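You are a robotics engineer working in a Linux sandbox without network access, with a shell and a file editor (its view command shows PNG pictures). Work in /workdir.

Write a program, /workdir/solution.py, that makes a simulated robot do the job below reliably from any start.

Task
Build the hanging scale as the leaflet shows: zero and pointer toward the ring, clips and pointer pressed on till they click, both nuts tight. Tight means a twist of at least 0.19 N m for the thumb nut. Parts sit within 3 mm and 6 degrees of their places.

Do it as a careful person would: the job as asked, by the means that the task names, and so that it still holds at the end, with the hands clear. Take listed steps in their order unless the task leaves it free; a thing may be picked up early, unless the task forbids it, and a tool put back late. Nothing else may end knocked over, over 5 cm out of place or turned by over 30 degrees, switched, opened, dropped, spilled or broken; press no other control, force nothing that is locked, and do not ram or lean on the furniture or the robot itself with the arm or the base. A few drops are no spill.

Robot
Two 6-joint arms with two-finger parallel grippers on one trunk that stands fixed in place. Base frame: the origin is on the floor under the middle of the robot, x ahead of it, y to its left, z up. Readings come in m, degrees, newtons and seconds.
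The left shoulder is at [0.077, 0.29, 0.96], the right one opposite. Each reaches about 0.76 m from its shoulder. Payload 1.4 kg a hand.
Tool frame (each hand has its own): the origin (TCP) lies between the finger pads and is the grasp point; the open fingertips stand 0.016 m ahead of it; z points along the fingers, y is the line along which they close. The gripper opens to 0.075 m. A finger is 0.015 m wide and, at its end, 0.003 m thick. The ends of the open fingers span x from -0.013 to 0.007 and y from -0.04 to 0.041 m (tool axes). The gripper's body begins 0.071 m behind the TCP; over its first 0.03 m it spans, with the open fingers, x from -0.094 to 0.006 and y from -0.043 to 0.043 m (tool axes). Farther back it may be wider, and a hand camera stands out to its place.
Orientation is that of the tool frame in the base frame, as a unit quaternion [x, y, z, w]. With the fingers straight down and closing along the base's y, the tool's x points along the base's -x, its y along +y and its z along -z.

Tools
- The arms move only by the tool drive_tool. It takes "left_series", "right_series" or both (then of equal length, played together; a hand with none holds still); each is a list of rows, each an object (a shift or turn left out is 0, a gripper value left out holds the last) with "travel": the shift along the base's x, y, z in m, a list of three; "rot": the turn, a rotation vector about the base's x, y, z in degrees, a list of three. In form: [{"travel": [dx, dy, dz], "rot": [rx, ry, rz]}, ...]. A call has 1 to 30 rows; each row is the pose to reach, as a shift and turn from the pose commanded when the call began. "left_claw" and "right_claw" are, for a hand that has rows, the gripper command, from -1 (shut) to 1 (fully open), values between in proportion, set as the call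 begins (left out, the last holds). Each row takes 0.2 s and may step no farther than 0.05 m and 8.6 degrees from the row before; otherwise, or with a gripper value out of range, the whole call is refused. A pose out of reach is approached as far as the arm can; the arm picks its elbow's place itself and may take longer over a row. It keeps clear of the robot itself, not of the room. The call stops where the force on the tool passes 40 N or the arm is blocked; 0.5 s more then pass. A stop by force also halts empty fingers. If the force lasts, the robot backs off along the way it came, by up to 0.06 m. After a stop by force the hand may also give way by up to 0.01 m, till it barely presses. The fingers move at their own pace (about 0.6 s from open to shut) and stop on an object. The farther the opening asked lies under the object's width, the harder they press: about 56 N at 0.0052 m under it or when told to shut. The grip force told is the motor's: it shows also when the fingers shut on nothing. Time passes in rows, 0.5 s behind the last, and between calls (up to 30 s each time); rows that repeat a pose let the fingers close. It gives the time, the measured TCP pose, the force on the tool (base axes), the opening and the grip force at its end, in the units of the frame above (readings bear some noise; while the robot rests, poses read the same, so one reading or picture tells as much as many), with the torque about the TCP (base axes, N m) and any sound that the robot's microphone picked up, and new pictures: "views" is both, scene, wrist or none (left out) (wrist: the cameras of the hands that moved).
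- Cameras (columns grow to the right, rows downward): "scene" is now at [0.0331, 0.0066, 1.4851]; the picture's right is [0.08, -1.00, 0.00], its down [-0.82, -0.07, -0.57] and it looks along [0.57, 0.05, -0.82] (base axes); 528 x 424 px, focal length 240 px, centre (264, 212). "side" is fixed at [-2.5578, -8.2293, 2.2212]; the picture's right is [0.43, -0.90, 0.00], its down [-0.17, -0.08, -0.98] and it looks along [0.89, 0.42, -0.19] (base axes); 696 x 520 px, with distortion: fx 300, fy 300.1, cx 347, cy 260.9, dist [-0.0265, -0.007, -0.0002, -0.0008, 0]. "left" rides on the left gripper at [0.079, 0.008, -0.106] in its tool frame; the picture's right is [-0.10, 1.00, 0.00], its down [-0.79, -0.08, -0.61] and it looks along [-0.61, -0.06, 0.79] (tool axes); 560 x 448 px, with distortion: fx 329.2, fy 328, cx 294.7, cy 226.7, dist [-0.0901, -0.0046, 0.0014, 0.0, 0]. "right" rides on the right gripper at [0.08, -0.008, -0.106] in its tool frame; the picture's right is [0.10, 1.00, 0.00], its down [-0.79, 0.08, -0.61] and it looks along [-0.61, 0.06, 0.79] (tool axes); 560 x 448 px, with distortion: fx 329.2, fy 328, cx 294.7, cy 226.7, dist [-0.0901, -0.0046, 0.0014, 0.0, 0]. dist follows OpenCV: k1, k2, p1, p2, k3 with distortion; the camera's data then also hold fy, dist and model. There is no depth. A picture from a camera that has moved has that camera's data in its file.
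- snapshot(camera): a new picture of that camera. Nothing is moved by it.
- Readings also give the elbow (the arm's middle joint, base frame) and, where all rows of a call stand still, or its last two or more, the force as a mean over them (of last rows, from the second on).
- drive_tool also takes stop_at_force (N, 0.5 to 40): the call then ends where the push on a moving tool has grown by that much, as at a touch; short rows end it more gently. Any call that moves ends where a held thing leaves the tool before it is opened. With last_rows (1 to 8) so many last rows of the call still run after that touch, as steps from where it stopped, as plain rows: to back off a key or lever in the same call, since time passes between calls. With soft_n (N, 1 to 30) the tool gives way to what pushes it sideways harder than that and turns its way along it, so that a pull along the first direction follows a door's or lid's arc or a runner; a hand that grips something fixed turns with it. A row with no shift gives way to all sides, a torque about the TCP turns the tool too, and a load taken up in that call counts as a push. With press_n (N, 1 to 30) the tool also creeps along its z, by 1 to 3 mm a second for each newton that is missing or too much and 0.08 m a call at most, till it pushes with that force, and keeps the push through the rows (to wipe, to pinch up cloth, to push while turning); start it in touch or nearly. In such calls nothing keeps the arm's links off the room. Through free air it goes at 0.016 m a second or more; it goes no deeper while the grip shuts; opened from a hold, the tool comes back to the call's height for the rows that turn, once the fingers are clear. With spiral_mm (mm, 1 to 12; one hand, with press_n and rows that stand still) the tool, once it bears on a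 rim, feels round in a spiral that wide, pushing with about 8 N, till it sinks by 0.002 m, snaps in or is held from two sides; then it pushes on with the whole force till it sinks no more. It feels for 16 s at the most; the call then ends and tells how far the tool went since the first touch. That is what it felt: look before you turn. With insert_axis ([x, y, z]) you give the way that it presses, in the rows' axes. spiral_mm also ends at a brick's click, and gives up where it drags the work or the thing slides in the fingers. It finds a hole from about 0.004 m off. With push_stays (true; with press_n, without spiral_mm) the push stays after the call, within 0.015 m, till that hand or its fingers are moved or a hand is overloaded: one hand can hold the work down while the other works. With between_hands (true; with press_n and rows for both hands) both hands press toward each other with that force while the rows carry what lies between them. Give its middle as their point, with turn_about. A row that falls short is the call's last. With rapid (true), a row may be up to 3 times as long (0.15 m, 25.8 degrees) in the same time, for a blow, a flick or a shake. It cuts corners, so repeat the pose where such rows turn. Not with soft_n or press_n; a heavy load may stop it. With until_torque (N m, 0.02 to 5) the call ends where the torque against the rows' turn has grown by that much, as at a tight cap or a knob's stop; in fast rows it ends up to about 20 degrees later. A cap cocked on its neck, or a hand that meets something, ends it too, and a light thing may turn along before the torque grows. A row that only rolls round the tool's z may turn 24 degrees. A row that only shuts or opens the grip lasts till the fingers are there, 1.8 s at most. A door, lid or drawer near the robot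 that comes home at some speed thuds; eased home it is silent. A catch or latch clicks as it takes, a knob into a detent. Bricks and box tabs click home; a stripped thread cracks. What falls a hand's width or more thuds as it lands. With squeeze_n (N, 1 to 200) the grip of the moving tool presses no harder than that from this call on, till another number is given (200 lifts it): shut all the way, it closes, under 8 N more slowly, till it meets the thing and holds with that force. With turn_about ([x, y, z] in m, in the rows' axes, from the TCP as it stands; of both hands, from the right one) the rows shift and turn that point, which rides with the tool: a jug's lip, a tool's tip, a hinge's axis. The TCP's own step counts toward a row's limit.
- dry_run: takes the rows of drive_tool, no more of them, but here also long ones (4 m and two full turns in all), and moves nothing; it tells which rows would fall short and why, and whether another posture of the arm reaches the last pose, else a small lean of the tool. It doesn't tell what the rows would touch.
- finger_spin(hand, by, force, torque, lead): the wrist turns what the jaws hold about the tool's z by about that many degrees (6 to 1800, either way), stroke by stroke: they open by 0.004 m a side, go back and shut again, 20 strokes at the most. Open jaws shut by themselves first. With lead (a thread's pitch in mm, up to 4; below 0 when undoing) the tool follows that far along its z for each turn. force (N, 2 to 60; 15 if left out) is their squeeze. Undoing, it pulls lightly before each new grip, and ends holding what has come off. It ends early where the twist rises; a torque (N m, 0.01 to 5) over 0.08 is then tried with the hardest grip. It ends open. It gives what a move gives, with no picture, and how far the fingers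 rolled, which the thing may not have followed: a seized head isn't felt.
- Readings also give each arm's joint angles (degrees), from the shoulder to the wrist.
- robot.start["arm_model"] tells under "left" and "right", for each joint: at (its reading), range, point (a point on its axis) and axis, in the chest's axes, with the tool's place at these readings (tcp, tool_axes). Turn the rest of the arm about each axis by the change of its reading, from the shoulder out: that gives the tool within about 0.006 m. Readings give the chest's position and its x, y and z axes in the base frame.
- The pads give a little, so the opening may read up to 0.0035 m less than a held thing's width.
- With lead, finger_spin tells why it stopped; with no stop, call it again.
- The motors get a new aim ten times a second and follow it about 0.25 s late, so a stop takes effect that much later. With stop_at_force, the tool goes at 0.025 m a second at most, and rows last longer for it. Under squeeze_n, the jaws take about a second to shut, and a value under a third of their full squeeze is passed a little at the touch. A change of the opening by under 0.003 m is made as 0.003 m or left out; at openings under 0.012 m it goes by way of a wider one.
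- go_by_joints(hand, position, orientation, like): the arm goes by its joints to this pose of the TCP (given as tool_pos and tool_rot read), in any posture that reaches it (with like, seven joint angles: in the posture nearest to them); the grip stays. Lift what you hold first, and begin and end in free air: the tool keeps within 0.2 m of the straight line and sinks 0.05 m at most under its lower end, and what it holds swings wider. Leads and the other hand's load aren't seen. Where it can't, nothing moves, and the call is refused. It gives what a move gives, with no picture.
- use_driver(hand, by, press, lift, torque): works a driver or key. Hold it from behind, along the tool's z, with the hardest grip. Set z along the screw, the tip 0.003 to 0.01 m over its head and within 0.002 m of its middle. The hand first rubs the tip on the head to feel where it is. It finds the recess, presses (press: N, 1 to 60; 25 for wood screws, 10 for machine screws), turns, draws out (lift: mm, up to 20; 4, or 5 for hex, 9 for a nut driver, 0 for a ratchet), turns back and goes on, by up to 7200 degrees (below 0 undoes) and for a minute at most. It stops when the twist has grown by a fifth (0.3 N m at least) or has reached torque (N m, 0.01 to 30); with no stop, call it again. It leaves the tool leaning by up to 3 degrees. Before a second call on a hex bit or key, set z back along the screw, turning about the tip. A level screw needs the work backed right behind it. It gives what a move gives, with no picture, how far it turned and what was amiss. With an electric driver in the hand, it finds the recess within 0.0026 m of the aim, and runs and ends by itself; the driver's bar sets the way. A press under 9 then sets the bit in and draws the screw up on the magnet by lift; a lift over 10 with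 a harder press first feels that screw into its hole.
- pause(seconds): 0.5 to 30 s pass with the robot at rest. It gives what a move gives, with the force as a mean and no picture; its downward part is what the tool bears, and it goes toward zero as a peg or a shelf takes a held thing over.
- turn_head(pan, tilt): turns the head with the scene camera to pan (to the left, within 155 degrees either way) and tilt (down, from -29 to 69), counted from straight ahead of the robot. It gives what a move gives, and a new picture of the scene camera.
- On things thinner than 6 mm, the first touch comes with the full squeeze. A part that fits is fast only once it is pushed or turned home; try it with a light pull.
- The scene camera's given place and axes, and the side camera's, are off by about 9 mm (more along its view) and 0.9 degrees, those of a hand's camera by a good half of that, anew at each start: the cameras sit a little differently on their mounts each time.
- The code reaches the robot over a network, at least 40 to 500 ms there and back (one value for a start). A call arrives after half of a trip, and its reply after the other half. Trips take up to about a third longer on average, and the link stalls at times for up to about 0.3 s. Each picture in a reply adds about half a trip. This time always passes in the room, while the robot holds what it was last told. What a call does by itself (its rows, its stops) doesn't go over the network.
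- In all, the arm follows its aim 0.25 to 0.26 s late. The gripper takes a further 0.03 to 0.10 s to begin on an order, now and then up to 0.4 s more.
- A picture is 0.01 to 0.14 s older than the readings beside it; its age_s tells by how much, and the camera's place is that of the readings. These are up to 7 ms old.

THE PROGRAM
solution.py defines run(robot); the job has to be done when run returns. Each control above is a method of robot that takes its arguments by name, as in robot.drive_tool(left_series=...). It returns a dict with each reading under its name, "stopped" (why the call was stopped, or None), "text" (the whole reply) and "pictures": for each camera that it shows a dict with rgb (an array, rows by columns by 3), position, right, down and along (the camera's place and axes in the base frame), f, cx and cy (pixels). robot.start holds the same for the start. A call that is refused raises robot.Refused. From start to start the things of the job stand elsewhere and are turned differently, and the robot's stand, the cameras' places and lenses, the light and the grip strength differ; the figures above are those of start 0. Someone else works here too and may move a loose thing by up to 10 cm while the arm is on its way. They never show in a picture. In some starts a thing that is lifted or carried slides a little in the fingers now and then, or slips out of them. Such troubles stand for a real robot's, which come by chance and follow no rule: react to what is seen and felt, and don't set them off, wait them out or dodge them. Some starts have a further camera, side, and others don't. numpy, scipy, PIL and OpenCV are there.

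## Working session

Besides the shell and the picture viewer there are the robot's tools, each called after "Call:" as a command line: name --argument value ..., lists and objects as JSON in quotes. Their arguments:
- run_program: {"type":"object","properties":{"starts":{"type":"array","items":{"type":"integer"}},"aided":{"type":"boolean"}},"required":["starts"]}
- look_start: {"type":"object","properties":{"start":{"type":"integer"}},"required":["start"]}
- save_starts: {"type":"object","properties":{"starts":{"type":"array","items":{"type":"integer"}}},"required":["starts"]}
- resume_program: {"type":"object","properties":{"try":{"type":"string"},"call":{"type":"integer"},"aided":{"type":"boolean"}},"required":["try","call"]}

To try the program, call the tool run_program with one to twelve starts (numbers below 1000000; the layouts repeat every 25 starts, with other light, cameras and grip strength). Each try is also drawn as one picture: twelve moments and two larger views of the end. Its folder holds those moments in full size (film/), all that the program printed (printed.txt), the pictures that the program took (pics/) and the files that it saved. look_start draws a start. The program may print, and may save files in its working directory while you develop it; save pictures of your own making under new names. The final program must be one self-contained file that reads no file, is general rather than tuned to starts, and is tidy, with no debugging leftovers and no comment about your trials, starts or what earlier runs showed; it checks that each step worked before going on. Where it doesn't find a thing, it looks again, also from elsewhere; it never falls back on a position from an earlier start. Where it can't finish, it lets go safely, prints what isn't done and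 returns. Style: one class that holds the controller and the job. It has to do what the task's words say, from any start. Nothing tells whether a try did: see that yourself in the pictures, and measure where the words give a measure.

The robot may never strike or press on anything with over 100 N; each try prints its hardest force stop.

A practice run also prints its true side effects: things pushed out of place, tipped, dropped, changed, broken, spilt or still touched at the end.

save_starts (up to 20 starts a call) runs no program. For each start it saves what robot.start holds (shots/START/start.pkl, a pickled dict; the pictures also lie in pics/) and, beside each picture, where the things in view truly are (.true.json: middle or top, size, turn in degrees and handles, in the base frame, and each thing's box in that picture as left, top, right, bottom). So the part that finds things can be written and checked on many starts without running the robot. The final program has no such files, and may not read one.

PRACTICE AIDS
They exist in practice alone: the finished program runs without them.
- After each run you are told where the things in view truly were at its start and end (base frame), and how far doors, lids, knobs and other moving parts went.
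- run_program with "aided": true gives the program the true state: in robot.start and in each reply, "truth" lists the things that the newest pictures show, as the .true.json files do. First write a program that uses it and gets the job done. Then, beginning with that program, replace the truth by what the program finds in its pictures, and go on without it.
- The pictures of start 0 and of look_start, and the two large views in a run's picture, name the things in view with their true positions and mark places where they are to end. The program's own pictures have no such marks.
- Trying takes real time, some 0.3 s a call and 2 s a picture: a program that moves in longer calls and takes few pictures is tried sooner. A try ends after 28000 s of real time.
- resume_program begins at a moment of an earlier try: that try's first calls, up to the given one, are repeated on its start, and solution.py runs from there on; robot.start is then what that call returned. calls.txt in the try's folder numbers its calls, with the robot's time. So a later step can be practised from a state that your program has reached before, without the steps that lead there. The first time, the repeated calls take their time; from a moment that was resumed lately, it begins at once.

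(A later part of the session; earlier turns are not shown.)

```bash
cd /workdir && cat src/p7.py
```

```text
    # ------------------------------------------------------------ taking, putting and drawing things

    def grip(self, hand, opening):
        self.drive(hand, [self.tool(hand)] * 2, opening)

    def lift(self, hand, height):
        self.settle(hand, raised(self.tool(hand), height), 2 * MM, 2)

    def lower(self, hand, goal, beyond):
        """Goes slowly down to a pose and tries to go beyond, so as to bear lightly on what it meets. Gives the height left."""
        end = raised(goal, -beyond)
        self.drive(hand, self.within_reach(hand, np.array([*self.straight(self.tool(hand), end, 0.004), end])))
        return self.tool(hand)[2, 3] - goal[2, 3]

    def press(self, hand, force, depth, **options):
        """Lets the tool creep straight down, through about that depth of free air, till it bears with a force."""
        self.drive(hand, [self.tool(hand)] * min(5 + int(depth / 0.0016), 30), press_n=force, insert_axis=[0, 0, -1], **options)

    def seek(self, thing):
        """Takes a close look at a loose part, and searches for it if it is no longer there."""
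        kind = thing['kind']
        if kind == 'case':
            return self.seek_case()
        self.forget(thing)
        self.unseen |= length(CHART - middle(kind, thing['T'])[:2]) < 0.13
        self.glance(middle(kind, thing['T']), close_range(kind))
        self.find(kind)
        thing.update(T=self.things[-1]['T'])
        self.things[-1], self.views = thing, []

    def seek_case(self):
        """Looks for the case about where it was, from above, and then from elsewhere."""
        for distance in (0.3, 0.36, 0.4, 0.33, 0.3, 0.27, 0.35):
            view = self.glance(middle('case', self.case['T']), distance)
            if view and self.place_case(view):
                self.views = []
                return
        raise RuntimeError('the case is lost from sight')

    def place_case(self, view):
        """Finds the case in a view, by its dial once that is in, though it may have been pushed and turned."""
        case, dial, guesses = self.case, self.fitted('dial', 0), [self.case['T']]
        kind, seat = ('dial', dial['seat']) if dial else ('case', np.eye(4))
        own = [t for t in self.things if t is case or t['seat'] is not None]
        for _, poses in self.spot(view, kind, self.ground([case]) + seat[2, 3], own)[:1]:
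            guesses.append(max(poses[0] @ inv(seat) @ turn('z', [0, 180]), key=lambda T: T[:3, 0] @ case['T'][:3, 0]))
        fits = [self.see(view, case, (12, 12, 6, 8), 40, T @ turn('z', spin)) for T in guesses for spin in (0, 7, -7)]
        found = max(fits, key=lambda found: found['share'])
        zero = find_zero(view, found['seen'] @ seat) if dial else None
        if zero is not None:
            found = self.see(view, case, (3, 2, 1, 3), 12, self.camera(view) @ zero @ inv(seat))
        if found['share'] > 0.5:
            case['T'] = found['T']
        return found['share'] > 0.5 and (zero is not None or not dial)

    def spy(self, hand, thing, errors, search):
        """Corrects the pose of a thing on the bench by a picture from where the hand is. Tells whether it showed."""
        view, kind, guesses = self.look(hand), thing['kind'], [thing['T']]
        if kind in ROUND:
            glancing = unit(thing['T'][:3, 3] - self.camera(view)[:3, 3])[2] > -0.6
            lying = kind == 'nut' and abs(thing['T'][2, 2]) < 0.7
            guesses = [self.resting(thing, tilt) for tilt in (ROUND[kind][2:] if lying else [None])]
            errors = errors[0], 3 if glancing else 0.3, 2 if lying else 0.3, errors[3]
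        found = max((self.see(view, thing, errors, search, T) for T in guesses), key=lambda found: found['share'])
        if found['share'] > 0.5:
            poses = alike(kind, found['T'])
            thing['T'] = poses[length(gap(poses, thing['T'])[:, 3:]).argmin()]
        return found['share'] > 0.5

    def sight(self, thing):
        """The direction in which a hand's camera sees what that hand holds."""
        return unit(self.pose(thing)[:3, 3] - (self.tool(thing['hand']) @ self.mount[thing['hand']])[:3, 3])

    def reckon(self, thing, height):
        """Takes a held thing to be at this height on its line of sight, as far as its size in the picture allows."""
        T, sight = self.pose(thing), self.sight(thing)
        limit = DEPTH * (2.5 if thing['felt'] else 1)
        depth = np.clip(thing['depth'] + (height - T[2, 3]) / min(sight[2], -0.2), -limit, limit)
        thing.update(hold=inv(self.tool(thing['hand'])) @ frame(sight * (depth - thing['depth'])) @ T, depth=depth)

    def swivelled(self, hand, T, turns):
        """The poses of a held thing after these turns between the pads."""
        pivot = self.tool(hand) @ frame(TIP - 3 * MM * UP)
        return pivot @ turns @ inv(pivot) @ T

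    def gripped(self, thing):
        """Whether the fingers stand as far apart as a held thing is wide where it was taken."""
        return self.opening(thing['hand']) > max(self.grasps[thing['kind']]['width'][thing['grasp']] - 4.5 * MM, 0.7 * MM)

    def check_hold(self, thing, view, play=1.5 * MM):
        """Corrects how a thing sits in the fingers by a view. Tells whether it is still there."""
        hand, kind, T, sight = thing['hand'], thing['kind'], self.pose(thing), self.sight(thing)
        last, lean = frame(-sight * thing['depth']) @ T, 1 if kind in ('dial', 'cover') else 0.05

        def better(found, guesses, errors, search, margin):
            return max([found] + [self.see(view, thing, errors, search, guess) for guess in guesses],
                       key=lambda f: f['share'] + margin * (f is found))

        found = self.see(view, thing, (0.3, 0.3, lean, 0.5), 0, last)
        if found['share'] < 0.95 * thing['share']:
            found = better(found, [last], (2, 1.5, lean, 2), 8, 0.06)
        if kind == 'cover':
            found = better(found, self.swivelled(hand, last, turn('y', [2, -2, 4, -4])), (1, 1, 1.5, 1), 0, 0.04)
        if kind == 'nut' and found['share'] < 0.5:
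            found = better(found, frame(np.outer((0, 5, -5, 10, -10), sight) * MM) @ last, (1.5, 1.5, lean, 2), 12, 0.2)
        if kind not in ROUND and found['share'] < (0.35 if kind == 'pointer' else 0.5):
            turns = np.vstack([turn('y', [0, 6, -6, 15, -15]), turn('z', [5, -5])])
            tries = [self.see(view, thing, (3, 3, 5, 4), 16, guess) for guess in self.swivelled(hand, last, turns)]
            signs = self.signs(view, MATERIALS[SHAPES[kind][0]['material']], [thing])
            found = max([found] + tries, key=lambda f: f['share'] + 2 * match(view, signs, kind, f['seen'], 0)[0] + 0.25 * (f is found))
        there = found['share'] > (0.28 if kind == 'pinion' else 0.35)
        if there:
            thing.update(hold=inv(self.tool(hand)) @ frame(sight * thing['depth']) @ found['T'], share=max(found['share'], 0.6))
            x = gap(last, found['T'])
            if length(np.cross(x[:3], sight)) < play and length(x[3:]) < ASKEW and kind != 'cover':
                self.reckon(thing, T[2, 3])
        return there and self.gripped(thing)

    def take(self, thing, hand, grasp):
        """Picks a thing up. Tells whether it is in the hand; if not, its place has been looked at anew."""
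        kind = thing['kind']
        G, width = self.grasps[kind]['tool'][grasp], self.grasps[kind]['width'][grasp]
        self.make_way(hand)
        self.travel(hand, raised(thing['T'] @ G, 0.035), width + SPARE)
        if not self.spy(hand, thing, (8, 6, 8, 6) if kind == 'bridge' else (8, 2, 1, 5), 30):
            self.seek(thing)
            self.shun(thing, grasp)
            return False
        for height in (0.016, 0.014):
            cost = self.handling(kind, self.resting(thing)[None], self.terrain([thing]))[0, HANDS.index(hand), grasp]
            if length(gap(self.tool(hand), thing['T'] @ G)[3:]) > ASKEW or np.isinf(cost) and height > 0.015:
                self.shun(thing, grasp)
                return False
            self.settle(hand, raised(thing['T'] @ G, height), MM, 2)
            if height > 0.015:
                self.spy(hand, thing, (2, 1.5, 1, 2), 8)
        left = self.lower(hand, thing['T'] @ G, (1 if kind in (*ROUND, 'case', 'bridge') else 6 if kind == 'cover' else 4) * MM)
        if left < 3.5 * MM:
            self.grip(hand, 0)
            if -4.5 * MM < self.opening(hand) - width < 2 * MM:
                tips = carry(self.tool(hand), gripper_points(width))[:, 2].min() - carry(thing['T'], POINTS[kind])[:, 2].min()
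                thing.update(hand=hand, hold=inv(self.tool(hand)) @ raised(thing['T'], min(tips, 0)), grasp=grasp)
                thing.update(share=1.0, depth=0, felt=False)
                self.lift(hand, 0.03)
                if self.check_hold(thing, self.look(hand), 4 * MM):
                    turned = length(untwist(thing['hold'] @ G)[3:])
                    if turned > ASKEW:
                        raise Mishap(f'the {kind} is held the wrong way')
                    if kind != 'cover' or turned < SAG:
                        return True
                self.lower(hand, thing['T'] @ G, 0)
                thing.update(hand=None)
        self.grip(hand, width + SPARE)
        self.lift(hand, 0.04)
        self.seek(thing)
        self.shun(thing, grasp)
        return False

    def shun(self, thing, grasp):
        """Makes a grasp that has failed, and those like it, dearer."""
        tools = self.grasps[thing['kind']]['tool']
        thing['misses'] = thing['misses'] + 2.0 * (length(gap(tools, tools[grasp]) * (1, 1, 1, 0.02, 0.02, 0.02)) < 0.007)

    def ease(self, hand, left, beyond):
        """Takes back most of the push that lower() left."""
        self.slide_to(hand, raised(self.tool(hand), np.clip(left + beyond - 1.5 * MM, 0, 0.012)))

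    def let_go(self, thing):
        """Opens the fingers as far as there is room, and draws them off upward."""
        hand, tool, rise = thing['hand'], self.tool(thing['hand']), 0.06 if thing['kind'] == 'case' else 0.032
        thing.update(T=self.pose(thing), hand=None)
        H, widths = cv2.dilate(self.terrain(), disc(1)), self.opening(hand) + np.array([18, 14, 11, 8]) * MM
        width = next((w for w in widths if clearance(H, raised(tool, 3 * MM)[None], gripper_points(w))[0] > 0), widths[-1])
        self.grip(hand, max(width, 13 * MM))
        self.drive(hand, self.within_reach(hand, self.straight(self.tool(hand), raised(self.tool(hand), rise), 0.006)))

    def put(self, thing, goal):
        """Puts what a hand holds down on the bench."""
        hand, kind = thing['hand'], thing['kind']
        tool = goal @ self.grasps[kind]['tool'][thing['grasp']]
        hover = (0.035 if kind == 'case' else 0.015) + max(self.bench - carry(tool @ thing['hold'], POINTS[kind])[:, 2].min(), 0)
        self.travel(hand, raised(tool, hover))
        if self.check_hold(thing, self.look(hand)):
            held = tool @ thing['hold']
            x = gap(held, goal) * (1 if kind in ROUND else (1, 1, 0, 0, 0, 1))
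            if length(x[3:]) < ASKEW:
                tool = self.within_reach(hand, frame(held[:3, 3]) @ twist(x) @ frame(-held[:3, 3]) @ tool)
        self.settle(hand, raised(tool, hover - 0.005), 1.5 * MM)
        left = self.lower(hand, tool, 4 * MM)
        self.ease(hand, left, 4 * MM)
        if kind == 'case':
            self.settle(hand, raised(tool, max(left, 0)), 1.5 * MM, 3)
        self.let_go(thing)
        if length(gap(thing['T'], goal)[3:]) < 90 * DEG:
            thing['T'] = goal
        if not self.spy(hand, thing, (6, 2, 1, 5), 20):
            self.seek(thing)

    def draw_near(self, thing):
        """Draws a part that can't be gripped where it lies to a better place, under a fingertip."""
        kind, H = thing['kind'], self.terrain([thing])
        ways = list(self.drags(thing))
        if not ways:
            raise RuntimeError(f'the {kind} is out of reach')
        far = self.remoteness(H)
        hand, first, last, after, _ = min(ways, key=lambda way: way[4] + min(
            self.handling(kind, alike(kind, way[3])[::3], H).min(), 25 + 80 * far[square(middle(kind, way[3]))]))
        before = thing['T']
        self.make_way(hand)
        self.travel(hand, raised(first, 0.025), 0)
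        if self.spy(hand, thing, (8, 2, 1, 5), 30):
            shift = frame(middle(kind, thing['T']) - middle(kind, before))
            first, last = self.within_reach(hand, shift @ np.array([first, last]))
            for height in (0.008, MM):
                self.settle(hand, raised(first, height), MM, 2)
            self.bear(hand, [first, *self.straight(first, last, 0.004)], TIP, 4 * unit(last[:3, 3] - first[:3, 3]) - 7 * UP)
            self.lift(hand, 0.03)
            thing['T'] = after
            thing['drawn'].append(first[:3, 3])
        self.seek(thing)

    def put_aside(self, thing):
        self.fetch(thing, np.minimum(self.seating(thing['kind'], 0, self.site[None])[0].min(0), 20), False)

    def make_room(self, thing, final, direct, dear):
        """Puts other parts aside if they alone make it so dear to take a part or to pass it on. Tells whether it did."""
        kind, others = thing['kind'], [t for t in self.loose() if t is not thing and t['kind'] not in HANDLES]
        cost, _, grasp, pose, goal = self.route(thing, final, direct, others)
        if cost >= dear - 2 * CLEARING or self.kept:
            return False
        places = [pose] if goal is None else [pose, goal]
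        self.kept = [(SHAPES[kind], T) for T in places]
        taken = cv2.dilate(height_map(self.kept, 0), disc(16)) > 0
        for T in places:
            points = carry(T @ self.grasps[kind]['tool'][grasp], gripper_points(self.grasps[kind]['width'][grasp] + SPARE))
            taken[cells(points[points[:, 2] < self.bench + 0.035, :2])] = True
        way = [t for t in others if cv2.dilate(np.uint8(taken), disc(4))[cells(footprint(t['kind'], t['T']))].any()]
        try:
            for other in way:
                self.put_aside(other)
        finally:
            self.kept = []
        return bool(way)

    def fetch(self, thing, final, direct=True):
        """Gets a thing into a hand, in a grasp whose final cost is low. Not direct: puts it aside."""
        for _ in range(16):
            cost, hand, grasp, pose, goal = self.route(thing, final, direct)
            if cost > final.min() + 3 * STOPOVER and self.make_room(thing, final, direct, cost):
                continue
            if np.isinf(cost):
                self.draw_near(thing)
                continue
            thing['T'] = pose
            if self.take(thing, hand, grasp):
                if goal is not None:
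                    self.put(thing, goal)
                if goal is None or not direct:
                    return
        raise RuntimeError(f"the {thing['kind']} could not be picked up")

    def level(self):
        return self.case['T'][2, 2] > np.cos(2.5 * DEG)

    def move_case(self, steps):
        """Clears a place on the bench where the arms can do these steps, and stands the case there."""
        if self.all('dial')[0]['seat'] is not None:
            raise RuntimeError('the scale has got out of reach')
        self.site, looked = self.work_spot(steps), False
        while (way := [thing for thing in self.loose() if self.in_the_way(thing, self.site[None])[0]]) or not looked:
            looked = not way
            if way:
                self.put_aside(way[0])
            for thing in self.loose() if looked and self.level() else ():
                if length(middle(thing['kind'], thing['T']) - self.site[:3, 3]) < 0.25:
                    self.seek(thing)
        for _ in range(4):
            self.fetch(self.case, self.handling('case', self.site[None], self.terrain([self.case]))[0])
            self.put(self.case, self.site)
            x = gap(self.case['T'], self.site)
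            if not self.level():
                raise Mishap('something lies under the case')
            if length(x[:2]) < 0.008 and abs(x[5]) < 5 * DEG:
                break
        else:
            raise Mishap('the case could not be stood in its place')
        self.mark_case(0)
        for hand in HANDS:
            self.measure_arm(hand, 3)
        self.site = self.case['T']

    def draw_back(self):
        """If the case has been pushed from its place, takes it by an ear and draws it back."""
        case, x, ears = self.case, gap(self.case['T'], self.site), frame(0.04 * UP)
        if length(x[:2]) < 0.015 and abs(x[5]) < 10 * DEG or not self.level():
            return
        cost = self.handling('cover', np.array([case['T'], *self.straight(case['T'], self.site)]) @ ears, self.terrain([case])).max(0)
        if np.isinf(cost.min()):
            return
        k, grasp = np.unravel_index(cost.argmin(), cost.shape)
        hand, G = HANDS[k], ears @ self.grasps['cover']['tool'][grasp]
        self.make_way(hand)
        self.travel(hand, raised(case['T'] @ G, 0.065), 0.04)
        if not self.check_case(self.look(hand)):
            raise Mishap('the case has moved')
        self.settle(hand, raised(case['T'] @ G, 0.058), MM, 2)
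        self.lower(hand, case['T'] @ G, 0)
        self.grip(hand, 0)
        self.drive(hand, self.straight(case['T'], self.site, 0.005) @ G)
        self.grip(hand, 0.04)
        self.lift(hand, 0.06)
        case['T'] = self.site
        self.seek_case()
```

```bash
cd /workdir && cat src/p8.py
```

```text
    # ------------------------------------------------------------ fitting the parts

    def fitted(self, kind, index):
        """The part that sits in a seat; None if there is none."""
        return next((t for t in self.all(kind) if t['seat'] is not None and length(gap(t['seat'], SEATS[kind][index])[:2]) < 0.02), None)

    def check_case(self, view, spin=2, felt=False, stud=None):
        """Corrects the case's pose by a view, but not its height once that was felt; most closely at a stud, if given."""
        rise, lean = (0.05, 0.05) if felt else (2, 0.5)
        found = self.see(view, self.case, (3, rise, lean, spin), 8)
        if found['share'] < 0.55:
            found = max(found, self.see(view, self.case, (6, 1.5 * rise, 2 * lean, 2 * spin), 25), key=lambda found: found['share'])
        if found['share'] < 0.35:
            return False
        close = stud is not None and self.see(view, self.case, (1.5, 0.05, 0.02, 0.02), 0, found['T'], stud[:3, 3])
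        self.case['T'] = (close if close and close['share'] > 0.45 else found)['T']
        return True

    def offset(self, thing, seat, aside=False):
        """How a held part lies off its seat, by a picture that shows both. Unless it is aside, the cover hides the case's ears."""
        view = self.look(thing['hand'])
        if not self.check_hold(thing, view):
            raise Mishap(f"the {thing['kind']} has slipped")
        spin = 0.02 if thing['kind'] == 'cover' and not aside else 2
        if not self.check_case(view, spin, thing['felt'], seat if thing['kind'] == 'nut' else None):
            raise Mishap('the case has moved')
        x = gap(self.case['T'] @ seat, self.pose(thing))
        if length(x[3:]) > ASKEW:
            raise Mishap(f"the {thing['kind']} is held the wrong way")
        return x

    def aim(self, thing, seat, height, close):
        """Brings a held part to a height over its seat."""
        hand, size = thing['hand'], np.abs(POINTS[thing['kind']][:, :2]).max()
        for _ in range(5):
            x = np.r_[height * UP, 0, 0, 0] - self.offset(thing, seat)
            straight = length(x[3:5]) < 1.2 * DEG and abs(x[5]) * size < 1.5 * close
            if straight and length(x[:2]) < close and abs(x[2]) < 2 * MM:
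                break
            goal = frame(x[:3]) @ self.tool(hand) if straight else raised(self.case['T'] @ seat, height) @ inv(thing['hold'])
            self.settle(hand, goal, 0.7 * close, 3)

    def gauge(self, thing, seat):
        """Touches the cover's rim with a held nut, to learn just how high the nut is."""
        rim = rim_by(seat)
        self.travel(thing['hand'], raised(self.case['T'] @ rim, 0.02) @ inv(thing['hold']))
        self.aim(thing, rim, 0.014, 1.5 * MM)
        self.press(thing['hand'], 3, 0.02)
        thing['felt'] = True
        self.reckon(thing, self.pose(thing)[2, 3] - self.offset(thing, rim)[2])
        self.lift(thing['hand'], 0.008)

    def next_try(self, thing, missed, bias=0):
        """The likeliest shift of a seat after its pin was missed at these shifts. A view errs most along its own direction."""
        way = self.sight(thing) * (1, 1, 0) @ self.case['T'][:3, :3]
        spread = np.linalg.inv(np.eye(3) * (1.1 * MM) ** 2 + np.outer(way, way) * (3 * MM) ** 2)
        off = PROBES + bias * way
        chance = np.exp(-0.5 * (off @ spread * off).sum(1))
        for shift in missed:
            chance *= 1 - 0.6 * np.exp(-(length(PROBES[:, :2] - shift[:2]) / (1.3 * MM)) ** 4)
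        return frame(PROBES[chance.argmax()])

    def insert(self, thing, seat):
        """Lowers a held part onto its seat. Where it bears on a pin's top instead, it is aimed anew or felt into place."""
        hand, kind, missed = thing['hand'], thing['kind'], []
        gates = np.array(GATES[kind]) * MM - seat[2, 3]
        top, gate = max(gates[0] + 0.012, 0.072 - seat[2, 3]), gates[0]
        on = gates[-1] * (0.75 if kind == 'pinion' else 0.5)
        self.travel(hand, raised(self.case['T'] @ seat, top) @ inv(thing['hold']))
        self.aim(thing, seat, top, 1.5 * MM)
        for attempt in range(12):
            goal, hover = self.next_try(thing, missed) @ seat, gate + (4 if thing['felt'] else 6) * MM
            self.settle(hand, raised(self.case['T'] @ goal, hover) @ inv(thing['hold']), MM, 2)
            self.aim(thing, goal, hover, 0.6 * MM)
            self.press(hand, 4, hover)
            x = self.offset(thing, seat)
            if attempt % 2 and kind != 'nut' and x[2] > (on if kind == 'pinion' else min(on, 6 * MM)) and length(x[:2]) < 4 * MM:
                self.press(hand, 7, 0, spiral_mm=3)
                x = self.offset(thing, seat)
            if length(x[:2]) > 5 * MM:
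                gate = gates[0]
            elif x[2] < on and length(x[:2]) < 4 * MM:
                return
            else:
                before, gate, thing['felt'] = gate, gates[np.abs(gates - x[2]).argmin()], True
                self.reckon(thing, self.pose(thing)[2, 3] + np.clip(gate - x[2], -3 * MM, 3 * MM) * (kind != 'nut'))
                if gate != before:
                    missed = []
                elif attempt or kind == 'nut':
                    missed += [gap(seat, goal), gap(seat, inv(self.case['T']) @ self.pose(thing))]
            self.lift(hand, gate + 4 * MM - x[2])
        raise Mishap(f'the {kind} does not go on')

    def cap(self, cover, seat):
        """Sets the cover on: first the ear that is held, with the other one high; then that one is swept over its stud."""
        hand, side, missed = cover['hand'], np.sign(inv(cover['hold'])[0, 3]), []
        ears, nudge = frame(np.outer((side, -side), (0.106, 0, 0))), np.eye(4)

        def hinged(height, pitch, yaw=0):
            held = raised(self.case['T'] @ nudge @ seat, height) @ ears[0] @ turn('z', yaw) @ turn('y', side * pitch) @ ears[1]
            return held @ inv(cover['hold'])

        def misses(aside=False):
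            self.offset(cover, seat, aside)
            return gap(self.case['T'] @ seat @ ears, self.pose(cover) @ ears)[:, :3] @ self.case['T'][:3, :3]

        for attempt in range(10):
            self.travel(hand, frame(self.case['T'][:3, 1] * 0.035 * (-1) ** attempt) @ hinged(0.034, 4))
            misses(True)
            nudge = self.next_try(cover, missed, 1.5 * MM)
            for height in (0.032, 0.025, 0.024):
                self.settle(hand, hinged(height, 4), 0.6 * MM, 3)
                if height > 0.024:
                    misses()
            self.press(hand, 4, 0.012)
            near = misses()[0]
            if near[2] < 0.012 and length(near[:2]) < 5 * MM:
                nudge = frame(near * (1, 1, 0))
                self.settle(hand, hinged(0.007, 4), MM, 2)
                u = np.linspace(0, 1, 48)
                self.drive(hand, [hinged(0.007, pitch, yaw) for pitch, yaw in zip(4 - 4.5 * u, 2 * np.sin(6 * np.pi * u))])
                self.ease(hand, self.lower(hand, hinged(0, -0.5), 2 * MM), 2 * MM)
                near, far = misses()
                if near[2] < 5 * MM and far[2] < 9 * MM and length(far[:2]) < 8 * MM:
                    return
            else:
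                missed += [nudge[:3, 3], near]
            self.lift(hand, 0.032 - near[2])
        raise Mishap('the cover does not go on')

    def snap(self, thing):
        """Presses a part home till it is heard to click."""
        for force in (10, 18, 26, 26):
            if 'snap' in self.heard or 'click' in self.heard:
                break
            self.bear(thing['hand'], [self.tool(thing['hand'])] * 4, thing['hold'][:3, 3], -force * UP)
        if 'snap' not in self.heard and 'click' not in self.heard:
            raise Mishap(f"the {thing['kind']} does not click")

    def touch_rim(self, hand, tool):
        """Touches the cover's rim with shut fingers, in this pose in the case, to learn just how high it is for this arm."""
        self.travel(hand, raised(self.case['T'] @ tool, 0.035), SHUT)
        if not self.check_case(self.look(hand)):
            raise Mishap('the case has moved')
        self.settle(hand, raised(self.case['T'] @ tool, 0.01), MM, 2)
        self.press(hand, 3, 0.015)
        self.case['T'] = raised(self.case['T'], np.clip(gap(self.case['T'] @ tool, self.tool(hand))[2] + MM / 2, -7 * MM, 7 * MM))

    def tighten(self, index):
        """Runs a nut down its stud stroke by stroke till it is snug, then slowly turns it tight."""
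        nut, seat, snug, tight = self.fitted('nut', index), SEATS['nut'][index], False, False
        cost = self.spinning(index, self.case['T'][None])[0]
        if np.isinf(cost.min()):
            raise RuntimeError('a nut is out of reach')
        k, span, first = np.unravel_index(cost.argmin(), cost.shape)
        hand, poses = HANDS[k], seat @ np.roll(SPINS, -first, 0)[:STROKES[span] + 1]
        self.make_way(hand)
        self.touch_rim(hand, rim_by(seat) @ frame(-GRIP * UP) @ inv(seat) @ poses[0])
        self.travel(hand, raised(self.case['T'] @ poses[0], 0.03), WIDE)
        for stroke in range(120):
            if (snug or stroke % 2 == 0) and not self.check_case(self.look(hand), 2, True, seat):
                break
            if not stroke:
                self.settle(hand, raised(self.case['T'] @ poses[0], 0.018), MM, 2)
            self.settle(hand, self.case['T'] @ poses[0], MM, 2)
            self.grip(hand, 0)
            if self.opening(hand) < 0.02:
                break
            path = seat @ turn('z', -np.arange(1.5, 16, 1.5)) @ inv(seat) @ poses[0] if snug else poses[1:]
            resisted = not self.drive(hand, self.case['T'] @ path, until_torque=TIGHT if snug else SNUG)
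            turned = -gap(self.case['T'] @ poses[0], self.tool(hand))[5]
            nut['seat'] = raised(seat, max(nut['seat'][2, 3] - seat[2, 3] - PITCH * turned / (2 * np.pi), -THREAD))
            if snug and (resisted or self.now[hand + '_wrist_torque'][2] > TIGHT):
                tight = True
                break
            back = self.case['T'] @ poses[max(round(turned / (7.5 * DEG)), 0)::-1]
            back[:, :3, 3] += np.outer(np.linspace(1, 0, len(back)), gap(back[0], self.tool(hand))[:3] * (1, 1, 0)) + 6 * MM * UP
            self.drive(hand, [self.tool(hand), self.tool(hand), back[0], *back], WIDE)
            snug = resisted
        seat = raised(seat, -THREAD) if tight else nut['seat']
        nut.update(hand=hand, hold=inv(self.tool(hand)) @ self.pose(nut), seat=None)
        self.release(nut, seat, tight)
        if not tight:
            raise Mishap('a nut is not tight')

    def seat_of(self, kind, index):
        """Where a part is to go in the case. A spring goes by the pins of the two bars as they truly lie."""
        seat = SEATS[kind][index]
        if kind == 'spring':
            a, b = [carry(self.all(bar)[0]['seat'], (seat[0, 3], 0, 0)) for bar in ('hook bar', 'hanger')]
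            seat = frame((*(a + b)[:2] / 2, seat[2, 3])) @ turn('z', np.degrees(np.arctan2(a[0] - b[0], b[1] - a[1])))
        return seat

    def release(self, thing, seat, fast=False):
        """Lets a part go and looks, from several sides if need be, whether it sits in its place. Gives its heading's error.

        A part that was felt or heard to be fast counts as in place in any case."""
        hand, kind = thing['hand'], thing['kind']
        self.let_go(thing)
        thing['T'] = self.case['T'] @ seat
        for again in range(4):
            view = self.glance(middle(kind, thing['T']), close_range(kind)) if again else self.look(hand)
            if view and self.check_case(view, stud=seat if kind == 'nut' else None):
                found = self.see(view, thing, (1.5, 0.3, 0.05, 2 if kind != 'cover' else 0.3), 6, self.case['T'] @ seat)
                x = gap(self.case['T'] @ seat, found['T'])
                if found['share'] > 0.5 and length(x[:2]) < 2.4 * MM and (found['headed'] or kind != 'dial'):
                    thing['seat'], self.views = inv(self.case['T']) @ found['T'] if kind in PLAYING else seat, []
                    return x[5] / DEG
            elif again:
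                self.seek_case()
                thing['T'] = self.case['T'] @ seat
        if fast:
            thing['seat'], self.views = seat, []
            return 0
        self.seek(thing)
        raise Mishap(f'the {kind} is not in its place')

    def straighten(self, thing, hand, grasp, seat):
        """Takes hold of a part on its pin again and turns it true."""
        kind = thing['kind']
        G, width = self.grasps[kind]['tool'][grasp], self.grasps[kind]['width'][grasp]
        self.make_way(hand)
        self.travel(hand, raised(self.pose(thing) @ G, 0.03), width + 8 * MM)
        for height in (0.016, 0.012):
            self.check_case(self.look(hand))
            self.settle(hand, raised(self.pose(thing) @ G, height), 0.7 * MM, 3)
        self.lower(hand, self.pose(thing) @ G, 0)
        self.grip(hand, 0)
        thing.update(hand=hand, hold=inv(self.tool(hand)) @ self.pose(thing), seat=None, share=0.8, depth=0)
        for _ in range(2):
            error, axis = self.offset(thing, seat)[5] / DEG, frame(self.pose(thing)[:3, 3])
            self.settle(hand, axis @ turn('z', -error) @ inv(axis) @ self.tool(hand), 0.6 * MM, 2)

    def fit_part(self, kind, index):
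        if np.isinf(self.seating(kind, index, self.case['T'][None]).min()):
            self.move_case([(kind, index)])
        final = self.seating(kind, index, self.case['T'][None])[0]
        thing = min((t for t in self.loose() if t['kind'] == kind), key=lambda t: self.route(t, final.min(0))[0])
        self.fetch(thing, final.min(0))
        hand, grasp, self.heard = thing['hand'], thing['grasp'], ''
        seat = alike(kind, self.seat_of(kind, index))[final[:, HANDS.index(hand), grasp].argmin()]
        if kind == 'nut':
            self.gauge(thing, seat)
        (self.cap if kind == 'cover' else self.insert)(thing, seat)
        if kind in CLICKING:
            self.snap(thing)
        error = self.release(thing, seat, kind in CLICKING)
        for _ in range(3):
            if abs(error) > SKEW.get(kind, 180):
                self.straighten(thing, hand, grasp, seat)
                error = self.release(thing, seat, kind in CLICKING)
        if kind in SKEW and abs(error) > 5:
            raise RuntimeError(f'the {kind} does not sit straight')

    # ------------------------------------------------------------ the job

    def do_step(self, kind, index):
        self.draw_back()
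        if not self.fitted(kind, index):
            self.fit_part(kind, index)
        if kind == 'nut':
            self.tighten(index)

    def empty_hands(self):
        """Puts down what the hands hold. What has fallen out of them is looked for."""
        for thing in [t for t in self.things if t['hand']]:
            hand, kind = thing['hand'], thing['kind']
            stuck = not self.slide_to(hand, raised(self.tool(hand), 0.03), 0.004, stop_at_force=25)
            if stuck or self.opening(hand) < 0.7 * MM:
                self.let_go(thing)
                thing['T'] = raised(thing['T'], self.ground([thing])[cells(thing['T'][:2, 3])] - thing['T'][2, 3])
                self.seek(thing)
            elif kind == 'case':
                self.put(thing, self.site)
            else:
                k, grasp = HANDS.index(hand), thing['grasp']
                goals, costs = min(self.stopovers(kind, self.terrain()), key=lambda stop: stop[1][:, k, grasp].min())
                self.put(thing, goals[costs[:, k, grasp].argmin()])
                self.shun(thing, grasp)

    def persist(self, step, *arguments):
        """Does a step; after a mishap, gets things back in order and tries again."""
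        for attempt in range(6):
            try:
                if attempt:
                    self.empty_hands()
                    self.seek_case()
                return step(*arguments)
            except Mishap as mishap:
                print(f'Trying again: {mishap}.')
        raise RuntimeError('a step failed again and again')

    def build(self):
        left = list(ORDER)
        try:
            self.survey()
            self.persist(self.move_case, ORDER)
            while left:
                self.persist(self.do_step, *left[0])
                left.pop(0)
            print('The scale is built.')
        except (RuntimeError, Mishap, self.robot.Refused) as trouble:
            print(f'Stopped, as {trouble}. Not fitted:', ', '.join(kind for kind, _ in left))
        for step in (self.empty_hands, lambda: self.park('left'), lambda: self.park('right')):
            try:
                step()
            except (RuntimeError, Mishap, self.robot.Refused) as trouble:
                print(f'While clearing the hands, {trouble}.')
```

```bash
cd /workdir && cat src/p6.py && sed -n 1,60p src/p4.py
```

```text
    # ------------------------------------------------------------ planning

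    def room(self, kind, tools, H, spare):
        """The cost of the gripper's nearness to things, for tool poses (rows) of each grasp (columns); nan: not asked for."""
        cost, widths = np.full(tools.shape[:2], np.inf), self.grasps[kind]['width']
        tight, loose = cv2.dilate(H, disc(1)), cv2.dilate(H, disc(4))
        for width in np.unique(widths):
            points, asked = gripper_points(max(width + spare, 13 * MM)), np.isfinite(tools[..., 0, 0]) & (widths == width)
            asked[asked] = clearance(tight, tools[asked], points) > 0
            margin = clearance(loose, tools[asked], points - np.outer(points[:, 2] < -0.03, (0, 0, -0.006)))
            cost[asked] = 1.5 * (margin < 0)
        return cost

    def handling(self, kind, poses, H):
        """The cost of taking or leaving a part in these poses, by pose, hand and grasp."""
        tools = poses[:, None] @ self.grasps[kind]['tool']
        cost = np.stack([np.maximum(self.strain(hand, tools), self.strain(hand, raised(tools, 0.02))) for hand in HANDS], 1)
        cost += (np.maximum(slant(tools, GAZE) - 55, 0)[:, None] / 20) ** 2 + self.grasps[kind]['cost'] / 2
        tools[np.isinf(cost).all(1) | (tools[..., 2, 2] > -0.5)] = np.nan
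        cost += (np.abs(poses[:, None, None, 1, 3]) - 0.45).clip(0) / 0.1
        cost += 4 * ~self.top[square(np.nan_to_num(tools[:, None, :, :2, 3]))] * (kind != 'case')
        return cost + self.room(kind, tools, H, SPARE)[:, None]

    def seat_room(self, kind, seat):
        """The cost, apart from the arms, of each grasp for fitting a part; by its alike poses in the case."""
        place, before = frame((0.5, 0, 0)), ORDER[:[k for k, _ in ORDER].index(kind) + (kind in ('spring', 'clip', 'nut'))]
        H = height_map([(SHAPES['case'], place)] + [(SHAPES[k], place @ SEATS[k][i]) for k, i in before if (k, i) != (kind, seat)], 0)
        poses = alike(kind, SEATS[kind][seat])
        tools = poses[:, None] @ self.grasps[kind]['tool']
        tilt = slant(tools, UP)
        glancing = np.maximum(slant(tools, GAZE) - (62 if kind == 'cover' else 37), 0)
        if kind == 'nut':
            glancing += np.maximum(slant(tools, GAZE) - 14, 0) / 2
        cost = (glancing / 8) ** 2 + (tilt / (15 if kind in CLICKING else 25)) ** 2 + self.grasps[kind]['cost'] / 2
        tools[tilt > 40] = np.nan
        return poses, cost + self.room(kind, place @ tools, H, 6 * MM)

    def seating(self, kind, seat, cases):
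        """The cost of fitting a part, by the case's pose, the part's alike pose, hand and grasp."""
        if (kind, seat) not in self.seats:
            self.seats[kind, seat] = self.seat_room(kind, seat)
        poses, fixed = self.seats[kind, seat]
        i, g = np.nonzero(np.isfinite(fixed))
        tools, cost = cases[:, None] @ (poses[i] @ self.grasps[kind]['tool'][g]), np.full((len(cases), len(poses), 2, fixed.shape[1]), np.inf, np.float32)
        for k, hand in enumerate(HANDS):
            cost[:, i, k, g] = fixed[i, g] + 3.5 * self.strain(hand, raised(tools, 0.025))
        return cost

    def spinning(self, index, cases):
        """The cost of turning a nut on its stud, by the case's pose, hand, length of stroke and first pose."""
        strain = np.stack([self.strain(hand, cases[:, None] @ SEATS['nut'][index] @ SPINS) for hand in HANDS], 1)
        return np.stack([np.mean([np.roll(strain, -k, 2) for k in range(n + 1)], 0) + 16 / n - 1 for n in STROKES], 2)

    def resting(self, thing, tilt=None):
        """A thing's pose, raised if it was seen sunk in what it lies on. A round part is laid exactly on that."""
        kind, T = thing['kind'], thing['T']
        if kind not in ROUND:
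            points = carry(T, FLESH[kind][FLESH[kind][:, 2] < MM]) if kind == 'bridge' else carry(T, POINTS[kind])
            sunk = np.median(self.ground()[cells(points[:, :2])] - points[:, 2]) * (kind == 'bridge')
            return raised(T, max(0, self.bench - points[:, 2].min(), sunk * (sunk < 4 * MM)))
        T = tilted(kind, T, tilt or min(ROUND[kind], key=lambda rest: abs(rest - np.arccos(T[2, 2].clip(-1, 1)) / DEG)))
        sunk = np.median(self.ground()[cells(footprint(kind, T))]) - carry(T, POINTS[kind])[:, 2].min()
        return raised(T, sunk) if -7 * MM < sunk < 12 * MM else thing['T']

    def inward(self):
        """For each square of the chart, how far it lies from the bench's edge."""
        return cv2.distanceTransform(np.uint8(self.top), cv2.DIST_L2, 3) * 4 * CELL

    def reaches(self, xy):
        return np.array([length(xy - self.root[hand][:2]) for hand in HANDS])

    def free_places(self, kind, rest, H):
        """Poses in which a part can be put down on the bench with room around it: some for each hand, some for both."""
        wide, inward = kind in HANDLES, self.inward()
        bare = np.uint8((self.bare | wide & (inward < 0.02)) & (H[cells(CHART)] < self.bench + MM))
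        room = cv2.distanceTransform(bare, cv2.DIST_L2, 3) * 4 * CELL
        grid = CHART[::2, ::4][(inward[::2, ::4] > (0.055 if wide else 0.045)) & (self.reaches(CHART[::2, ::4]).min(0) < 0.58)]
        i, j = square(grid[:, None] + footprint(kind, rest))
        free = (room[i, j].min(1) > 0.014) & (self.top[i, j].mean(1) > 0.72 if wide else inward[i, j].min(1) > 0.02)
        merit, picked = np.minimum(room[i, j].min(1), 0.05) - 0.3 * (np.abs(grid[:, 1]) - 0.45).clip(0), np.zeros((0, 2))
        for most, reach in zip((4, 9, 14), (self.reaches(grid).max(0), *self.reaches(grid))):
            for xy in grid[free][np.argsort((0.3 * np.abs(reach - 0.39) - merit)[free])]:
                if len(picked) < most and (length(picked - xy) > 0.055).all():
                    picked = np.vstack([picked, xy])
        return frame(np.c_[picked, np.full(len(picked), self.bench)]) @ rest

    def stopovers(self, kind, H):
        """Poses on the bench where a part can change hands or grasps: each as its alike poses, and their handling costs."""
        H, stops = cv2.dilate(np.maximum(H, height_map([(SITE, self.site)] + self.kept, 0)), disc(2)), []
        for rest in rests(kind, 30):
            poses = np.array([alike(kind, T) for T in self.free_places(kind, rest, H)])
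            if len(poses):
                cost = self.handling(kind, poses.reshape(-1, 4, 4), H)
                stops += zip(poses, np.float32(cost).reshape(*poses.shape[:2], *cost.shape[1:]))
        return stops

    def route(self, thing, final, direct=True, without=()):
        """The first move of the best way to the final costs (by hand and grasp): its cost, hand, grasp, and the part's
        pose before and after; the last is None if the move is the final one."""
        kind, H = thing['kind'], self.terrain([thing, *without])
        poses = alike(kind, self.resting(thing))
        first, via, straight = self.handling(kind, poses, H) + thing['misses'], final + np.inf, final + (0 if direct else np.inf)
        if kind != 'case' and (first + straight).min() > first.min() + final.min() + STOPOVER:
            stops = self.stopovers(kind, H)
            through = np.array([cost.min(0) for _, cost in stops]).reshape(-1, *final.shape)
            for _ in range(3 if kind in ROUND else 2):
                rest = (through + np.minimum(final, via)).min((1, 2)) + STOPOVER
                via = (through + rest[:, None, None]).min(0, initial=np.inf)
        total = first + np.minimum(straight, via)
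        i, hand, grasp = np.unravel_index(total.argmin(), total.shape)
        goal = None
        if via[hand, grasp] < straight[hand, grasp]:
            goals, costs = stops[(through[:, hand, grasp] + rest).argmin()]
            goal = goals[costs[:, hand, grasp].argmin()]
        return total.min(), HANDS[hand], grasp, poses[i], goal

    def in_the_way(self, thing, spots):
        """Whether a loose part lies too near to the scale, for each of some poses of the case."""
        x, y = np.abs((inv(spots) @ np.pad(footprint(thing['kind'], thing['T']), ((0, 0), (0, 2)), constant_values=1).T)[:, :2]).swapaxes(0, 1)
        return ((np.hypot(x, y) < 0.108) | (x < 0.03) & (y < 0.152) | (y < 0.032) & (x < 0.138)).any(1)

    def work_spot(self, steps):
        """The pose of the case on the bench that suits these steps best."""
        loose = self.loose()
        H = self.terrain(loose + [self.case])
        grid = CHART[::2, ::4][self.inward()[::2, ::4] > 0.06]
        grid = grid[(self.reaches(grid).min(0) < 0.52) & (self.reaches(grid).max(0) < 0.7)]
        grid = grid[self.level() | (length(grid - self.case['T'][:2, 3]) > 0.19)]
        spots = (frame(np.c_[grid, np.full(len(grid), self.bench)])[:, None] @ turn('z', np.arange(0, 360, 15))).reshape(-1, 4, 4)
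        shape = np.vstack([POINTS['case']] + [carry(SEATS[kind][0], POINTS[kind]) for kind in ('hook bar', 'hanger')])
        spots = spots[clearance(cv2.dilate(H, disc(7)), spots, shape[length(shape[:, :2]) > 0.084] + 0.5 * MM * UP) > 0]
        cost = (0.085 - self.inward()[square(spots[:, :2, 3])]).clip(0) / 0.012
        cost += CLEARING * sum(self.in_the_way(thing, spots) for thing in loose)
        for kind, seat in steps:
            takes = [self.handling(kind, alike(kind, self.resting(t)), H).min(0) for t in loose if t['kind'] == kind]
            take = takes[seat % len(takes)]
            take = np.minimum(take - min(take.min(), 99), STOPOVER + 2)
            for n in range(0, len(spots), 100):
                some = spots[n:n + 100]
                cost[n:n + 100] += np.minimum((self.seating(kind, seat, some) + take).min((1, 2, 3)), 99)
                if kind == 'nut':
                    stud = (some @ SEATS[kind][seat])[:, :2, 3]
                    overhang = cv2.distanceTransform(np.uint8(~self.top), cv2.DIST_L2, 3)[square(stud)] * 4 * CELL
                    cost[n:n + 100] += np.minimum(self.spinning(seat, some).min((1, 2, 3)), 30) + overhang / 0.02
        best = np.argsort(cost)[:400]
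        cost = cost[best] + (self.handling('case', self.resting(self.case)[None], H) + self.handling('case', spots[best], H)).min((1, 2))
        if not np.isfinite(cost.min(initial=np.inf)):
            raise RuntimeError('there is no place to work at')
        return spots[best[cost.argmin()]]

    def drags(self, thing):
        """Ways to draw a part along under a fingertip: hand, the tool's first and last pose, the part's pose after, cost."""
        kind, T = thing['kind'], self.resting(thing)
        H, own = cv2.dilate(self.terrain([thing]), disc(3)), height_map([(SHAPES[kind], T)], self.bench)
        wide, points = cv2.dilate(H, disc(5)), gripper_points(0)
        wide += np.where(wide > self.bench + MM, 8 * MM, 2 * MM)
        tips, body, margin = points[points[:, 2] > 0.011], points[points[:, 2] < -0.053], 0.03 if kind in ROUND else 0.05

        def risk(tools):
            return np.where(clearance(H, tools, points) > 0, 4.0 * (clearance(wide, tools, body) < 0), np.inf)

        def crowded(pose):
            return (H[cells(footprint(kind, pose))] > carry(T, POINTS[kind])[:, 2].min() + 3 * MM).mean()

        handles = carry(T, np.unique([p[:3] for p in PINCHES[kind] + HANDLES.get(kind, [])], axis=0) * MM)
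        handles[:, 2] = cv2.dilate(own, disc(3))[cells(handles[:, :2])]
        for hand in HANDS:
            for handle in handles[length(handles - self.root[hand]) < 0.8]:
                way = np.degrees(np.arctan2(*(handle - self.root[hand])[1::-1]))
                tools = turn('z', way) @ PRODS
                lows = tips @ np.swapaxes(tools[:, :3, :3], 1, 2)
                low = lows[..., 2] < lows[..., 2].min(1, keepdims=True) + MM
                tools[:, :3, 3] = handle - (lows * low[..., None]).sum(1) / low.sum(1)[:, None]
                cost = self.strain(hand, tools) + (slant(tools, UP) / 45) ** 2 + 5 * sum(length(p - handle) < 0.025 for p in thing['drawn'])
                tools, cost = tools[np.isfinite(cost)], cost[np.isfinite(cost)]
                near = np.where(clearance(own, tools, points) > -1.5 * MM, risk(tools), np.inf)
                order = np.argsort(cost + near)[:min(np.isfinite(near).sum(), 12)]
                tools, cost, near = tools[order], cost[order], near[order]
                for angle in np.radians(way + 180 + np.arange(-90, 91, 22.5)) if len(tools) else ():
                    step, after, at, worst = 0.015 * np.array([np.cos(angle), np.sin(angle), 0]), T, handle, near
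                    for n in range(1, 11):
                        after, at, ends = trailed(kind, after, at, step), at + step, frame(n * step) @ tools
                        worst = np.where(np.isfinite(self.strain(hand, ends)), np.maximum(worst, risk(ends)), np.inf)
                        if np.isinf(worst).all() or crowded(after) > crowded(T) * (n < 3) or not self.on_bench(middle(kind, after), margin):
                            break
                        if n % 2 == 0 and not crowded(after):
                            k = (cost + worst).argmin()
                            yield hand, tools[k], ends[k], after, cost[k] + worst[k] + 0.1 * n

    def remoteness(self, H):
        """For each square of the chart, how far a part has to be drawn from there, round obstacles, to be in easy reach."""
        steps = np.where(cv2.dilate(H[cells(CHART)], disc(6)) > self.bench + 3 * MM, 4, 1) * 4 * CELL
        far = np.where(self.reaches(CHART).min(0) < 0.56, 0, 9.0)
        for _ in range(80):
            far = np.minimum(far, np.minimum(cv2.erode(far, disc(1)) + steps, cv2.erode(far, np.ones((3, 3))) + 1.4 * steps))
        return far

# ---------------------------------------------------------------- the robot and its job

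SIGHT = np.array([-np.sin(19 * DEG), 0, np.cos(19 * DEG)])  # from a hand's camera, clear of the fingertips
LOOKS = np.array([turn('z', way) @ turn('y', -pitch) @ DOWN @ turn('z', roll)
                  for way in range(-90, 91, 15) for pitch in range(-20, 51, 10) for roll in (-50, -25, 0, 25, 50)])
PRODS = np.array([turn('z', way) @ turn('y', -pitch) @ DOWN @ turn('z', roll) for way in range(-45, 46, 15)
                  for pitch in (0, 15, 30, 40, 47, 52, 56, 60) for roll in range(-90, 91, 30)])
STIFFNESS = np.array([255, 255, 255, 14, 14, 10])  # of the joints, in N m a radian
JOINT_DOUBT = np.array([0.6, 0.6, 0.6, 3.5, 2, 3]) * DEG
CHAIN = np.eye(6) + np.pad(np.tril(np.ones((3, 3)), -1), (1, 2))  # a link's pitch takes in the errors of those before it
AHEAD = frame((0.33, 0, 0.05)) @ DOWN  # from an arm's root: about here its readings tell the tool's place best
SHUT, SPARE = 4 * MM, 11 * MM  # the opening for looking, and how much wider than a part the fingers come down
GAZE = unit(np.array([-0.079, 0, 0.116]))  # from a hand's camera to its fingertips
GRIP, WIDE = 19 * MM, 44 * MM  # how high over a nut's seat the fingertips turn it, and their opening between strokes
SPINS = frame(GRIP * UP) @ turn('z', np.arange(0, -360, -7.5)) @ DOWN @ frame(-TIP)  # tool poses on a nut, clockwise
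STROKES = (16, 12, 8, 6)  # how many of them a stroke may go through
PITCH, THREAD = 1 * MM, 5.8 * MM
SNUG, TIGHT = 0.2, 0.32  # N m; a nut needs 0.19
SKEW = {'hook bar': 1.3, 'hanger': 1.3, 'dial': 2.5, 'pointer': 2.5}  # degrees past which a part is turned true again
ASKEW = 25 * DEG  # a part that is turned farther than this from what was planned is planned for anew
DEPTH = 4 * MM  # how far a held part may lie behind or before where its size in the picture puts it
SAG = 4 * DEG  # a cover that droops farther than this is not held firmly
PROBES = np.mgrid[-16:17, -16:17, :1].reshape(3, -1).T * MM / 4  # where a pin may be, from where it was seen
STOPOVER, CLEARING = 4, 3  # the costs of putting a part down on the way, and of moving one out of the way
CHART = MAP_CORNER + CELL * np.stack(np.meshgrid(*[np.arange(1.5, n, 4) for n in MAP_SIZE], indexing='ij'), -1)


class Mishap(Exception):
    """A step went wrong in a way that another try may mend."""


class ScaleBuilder:
    def __init__(self, robot):
        self.robot, self.now, self.heard = robot, robot.start, ''
        self.given_root, self.root, self.given_mount, self.mount, self.finger_fit, self.offsets = {}, {}, {}, {}, {}, {}
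        for hand in HANDS:
            joints = robot.start['arm_model'][hand]['point']
            self.root[hand] = self.given_root[hand] = np.array([*joints[0][:2], joints[1][2]]) + robot.start['chest position']
            self.mount[hand] = self.given_mount[hand] = inv(self.read(hand)) @ make_view(robot.start['pictures'][hand])['read']
            self.offsets[hand] = np.zeros(6)
        self.bench = 0.74  # a bench's usual height, till it is measured
        self.things, self.marks, self.sightings, self.views, self.site, self.kept = [], [], [], [], None, []
        self.edge, self.tall, self.home = np.float32(CHART[[0, 0, -1, -1], [0, -1, -1, 0]]), np.zeros(MAP_SIZE, bool), None
        self.top, self.unseen = np.ones((2, *CHART.shape[:2]), bool)
        self.counts = {material: np.zeros(CHART.shape[:2]) for material in ('bench', 'wood', 'paper')}
        self.grasps, self.seats = {kind: make_grasps(kind) for kind in PINCHES}, {}

    # ------------------------------------------------------------ where things are

    def read(self, hand):
        return frame(self.now[hand + '_tool_pos'], Rot.from_quat(self.now[hand + '_tool_rot']).as_matrix())

    def opening(self, hand):
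        return self.now[hand + '_grip_width']

    def angles(self, hand, reading):
        return arm_angles(self.given_root[hand], reading)[0]

    def corrected(self, hand, reading):
```

```bash
cd /workdir && cat ov.py ed.py zoom.py sub.py | head -120
```

```text
# ov.py RUN cols size n[:kind[:half]] ...  -> v/a.png : pictures of a run with the fitted (yellow) and other (magenta..) outlines
import sys
exec(open('/workdir/off.py').read())
def shot(run,n):
    d=glob.glob(f'/workdir/runs/{run}*')[0]; S=pickle.load(open(d+'/shots.pkl','rb')); m=min(S,key=lambda x:abs(x['n']-n)); n=m['n']
    fs=sorted(glob.glob(d+'/pics/*.png')); fs=[f for f in fs if not os.path.basename(f).startswith('000')]
    fs.sort(key=lambda f:int(os.path.basename(f).split('_')[0])); cand=[f for f in fs if int(os.path.basename(f).split('_')[0])==n]
    fs=[f for f in fs]; f=fs[len(fs)-len(S)+[x['n'] for x in S].index(n)] if len(fs)>=len(S) else fs[[x['n'] for x in S].index(n)]
    j=json.load(open(f[:-4]+'.json')); j['rgb']=cv2.imread(f)[...,::-1]; v=make_view(j); v.update(m); v['fingers']=finger_solids(m['hand'],m['opening']); return v
if __name__=='__main__':
    run,cols,size=sys.argv[1],int(sys.argv[2]),int(sys.argv[3]); ims=[]
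    for a in sys.argv[4:]:
        a=a.split(':'); v=shot(run,int(a[0])); s=blank(); s.mount={v['hand']:v['mount']}
        best={}
        for k,T,sh in v['fits']:
            if sh>=best.get(k,(0,0))[1]-1e-9: best[k]=(T,sh)
        items=[(k,T) for k,(T,sh) in best.items()]
        if len(a)>1 and a[1]: items=[i for i in items if i[0]==a[1]]+[i for i in items if i[0]!=a[1]] if a[1]!='-' else []
        if 'case' in best and items:
            C=[T for k,T,h,se in v['poses'] if k=='case'][0]; items+=[(k,best['case'][0]@inv(C)@T) for k,T,h,se in v['poses'] if se]
        if len(a)>2: im=draw(s,v,items,size=size,centre=(float(a[3]),float(a[4])) if len(a)>3 else project(v,carry(inv(v['mount']),TIP)),half=int(a[2]),gamma=1.6)
        else: im=draw(s,v,items,size=size,centre=(280,224),half=280,gamma=1.6)
        cv2.putText(im,a[0],(4,14),0,.5,(0,255,255)); ims.append(im)
    sheet(ims,cols)
# ed.py RUN cols size n:kind[:half] ... -> v/a.png : found (green) / missed (red) edges of the best fit
import sys
src=open('/workdir/ov.py').read().split("if __name__")[0]; exec(src)
run,cols,size=sys.argv[1],int(sys.argv[2]),int(sys.argv[3]); ims=[]
for a in sys.argv[4:]:
    a=a.split(':'); v=shot(run,int(a[0])); kind=a[1]; Ci=inv(v['camera']); best={}
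    for k,T,sh in v['fits']:
        if k not in best or sh>best[k][1]+.08: best[k]=(T,sh)
    T=Ci@best[kind][0]
    me=min([i for i,p in enumerate(v['poses']) if p[0]==kind],key=lambda i:length(v['poses'][i][1][:3,3]-best[kind][0][:3,3]))
    others=[(v['fingers'],inv(v['mount']))]+[(SHAPES[k],Ci@(best[k][0] if k=='case' and k in best else P)) for i,(k,P,h,se) in enumerate(v['poses']) if i!=me]
    e=edges(v,SHAPES[kind],T,others,2.); across,off,st=find_edges(v,e,T,2); uv=project(v,carry(T,e['P']))
    c=(uv.max(0)+uv.min(0))/2; half=int(a[2]) if len(a)>2 else int(np.ptp(uv,axis=0).max()/2+12); x0,y0=int(c[0])-half,int(c[1])-half
    im=(255*(v['rgb'][...,::-1]/255.)**(1/1.5)).astype(np.uint8); im=cv2.copyMakeBorder(im,400,400,400,400,0)[y0+400:y0+400+2*half,x0+400:x0+400+2*half]
    im=cv2.resize(im,(size,size),interpolation=cv2.INTER_CUBIC); sc=size/(2*half)
    for u,n,o,g in zip(uv,across,off,st):
        p=(u-(x0,y0)+.5)*sc-.5; q=p+n*o*sc
        col=(0,255,0) if g>.025 and abs(o)<1 else (0,255,255) if g>.025 else (0,0,255)
        cv2.circle(im,tuple(np.int32(p.round())),1,col,-1)
        if col==(0,255,255): cv2.line(im,tuple(np.int32(p.round())),tuple(np.int32(q.round())),col)
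    im=im[::-1,::-1].copy(); cv2.putText(im,a[0],(4,14),0,.5,(0,255,255)); ims.append(im)
sheet(ims,cols)
# zoom.py cols size kind RUN:n ... : best fit of that kind, zoomed in
import sys
exec(open('/workdir/ov.py').read().split("if __name__")[0])
cols,size,kind=int(sys.argv[1]),int(sys.argv[2]),sys.argv[3]; ims=[]
for a in sys.argv[4:]:
    run,n=a.split(':'); v=shot(run,int(n)); s=blank(); s.mount={v['hand']:v['mount']}
    T=max((f for f in v['fits'] if f[0]==kind),key=lambda f:f[2])[1]; ims.append(draw(s,v,[(kind,T)],size=size,gamma=1.8)); cv2.putText(ims[-1],a[-7:],(4,14),0,.5,(0,255,255))
sheet(ims,cols)
import glob
def sub(a,b):
    fs=[f for f in glob.glob('/workdir/src/*.py') if a in open(f).read()]
    assert len(fs)==1,(fs,a); s=open(fs[0]).read(); assert s.count(a)==1,(s.count(a),a); open(fs[0],'w').write(s.replace(a,b))
```

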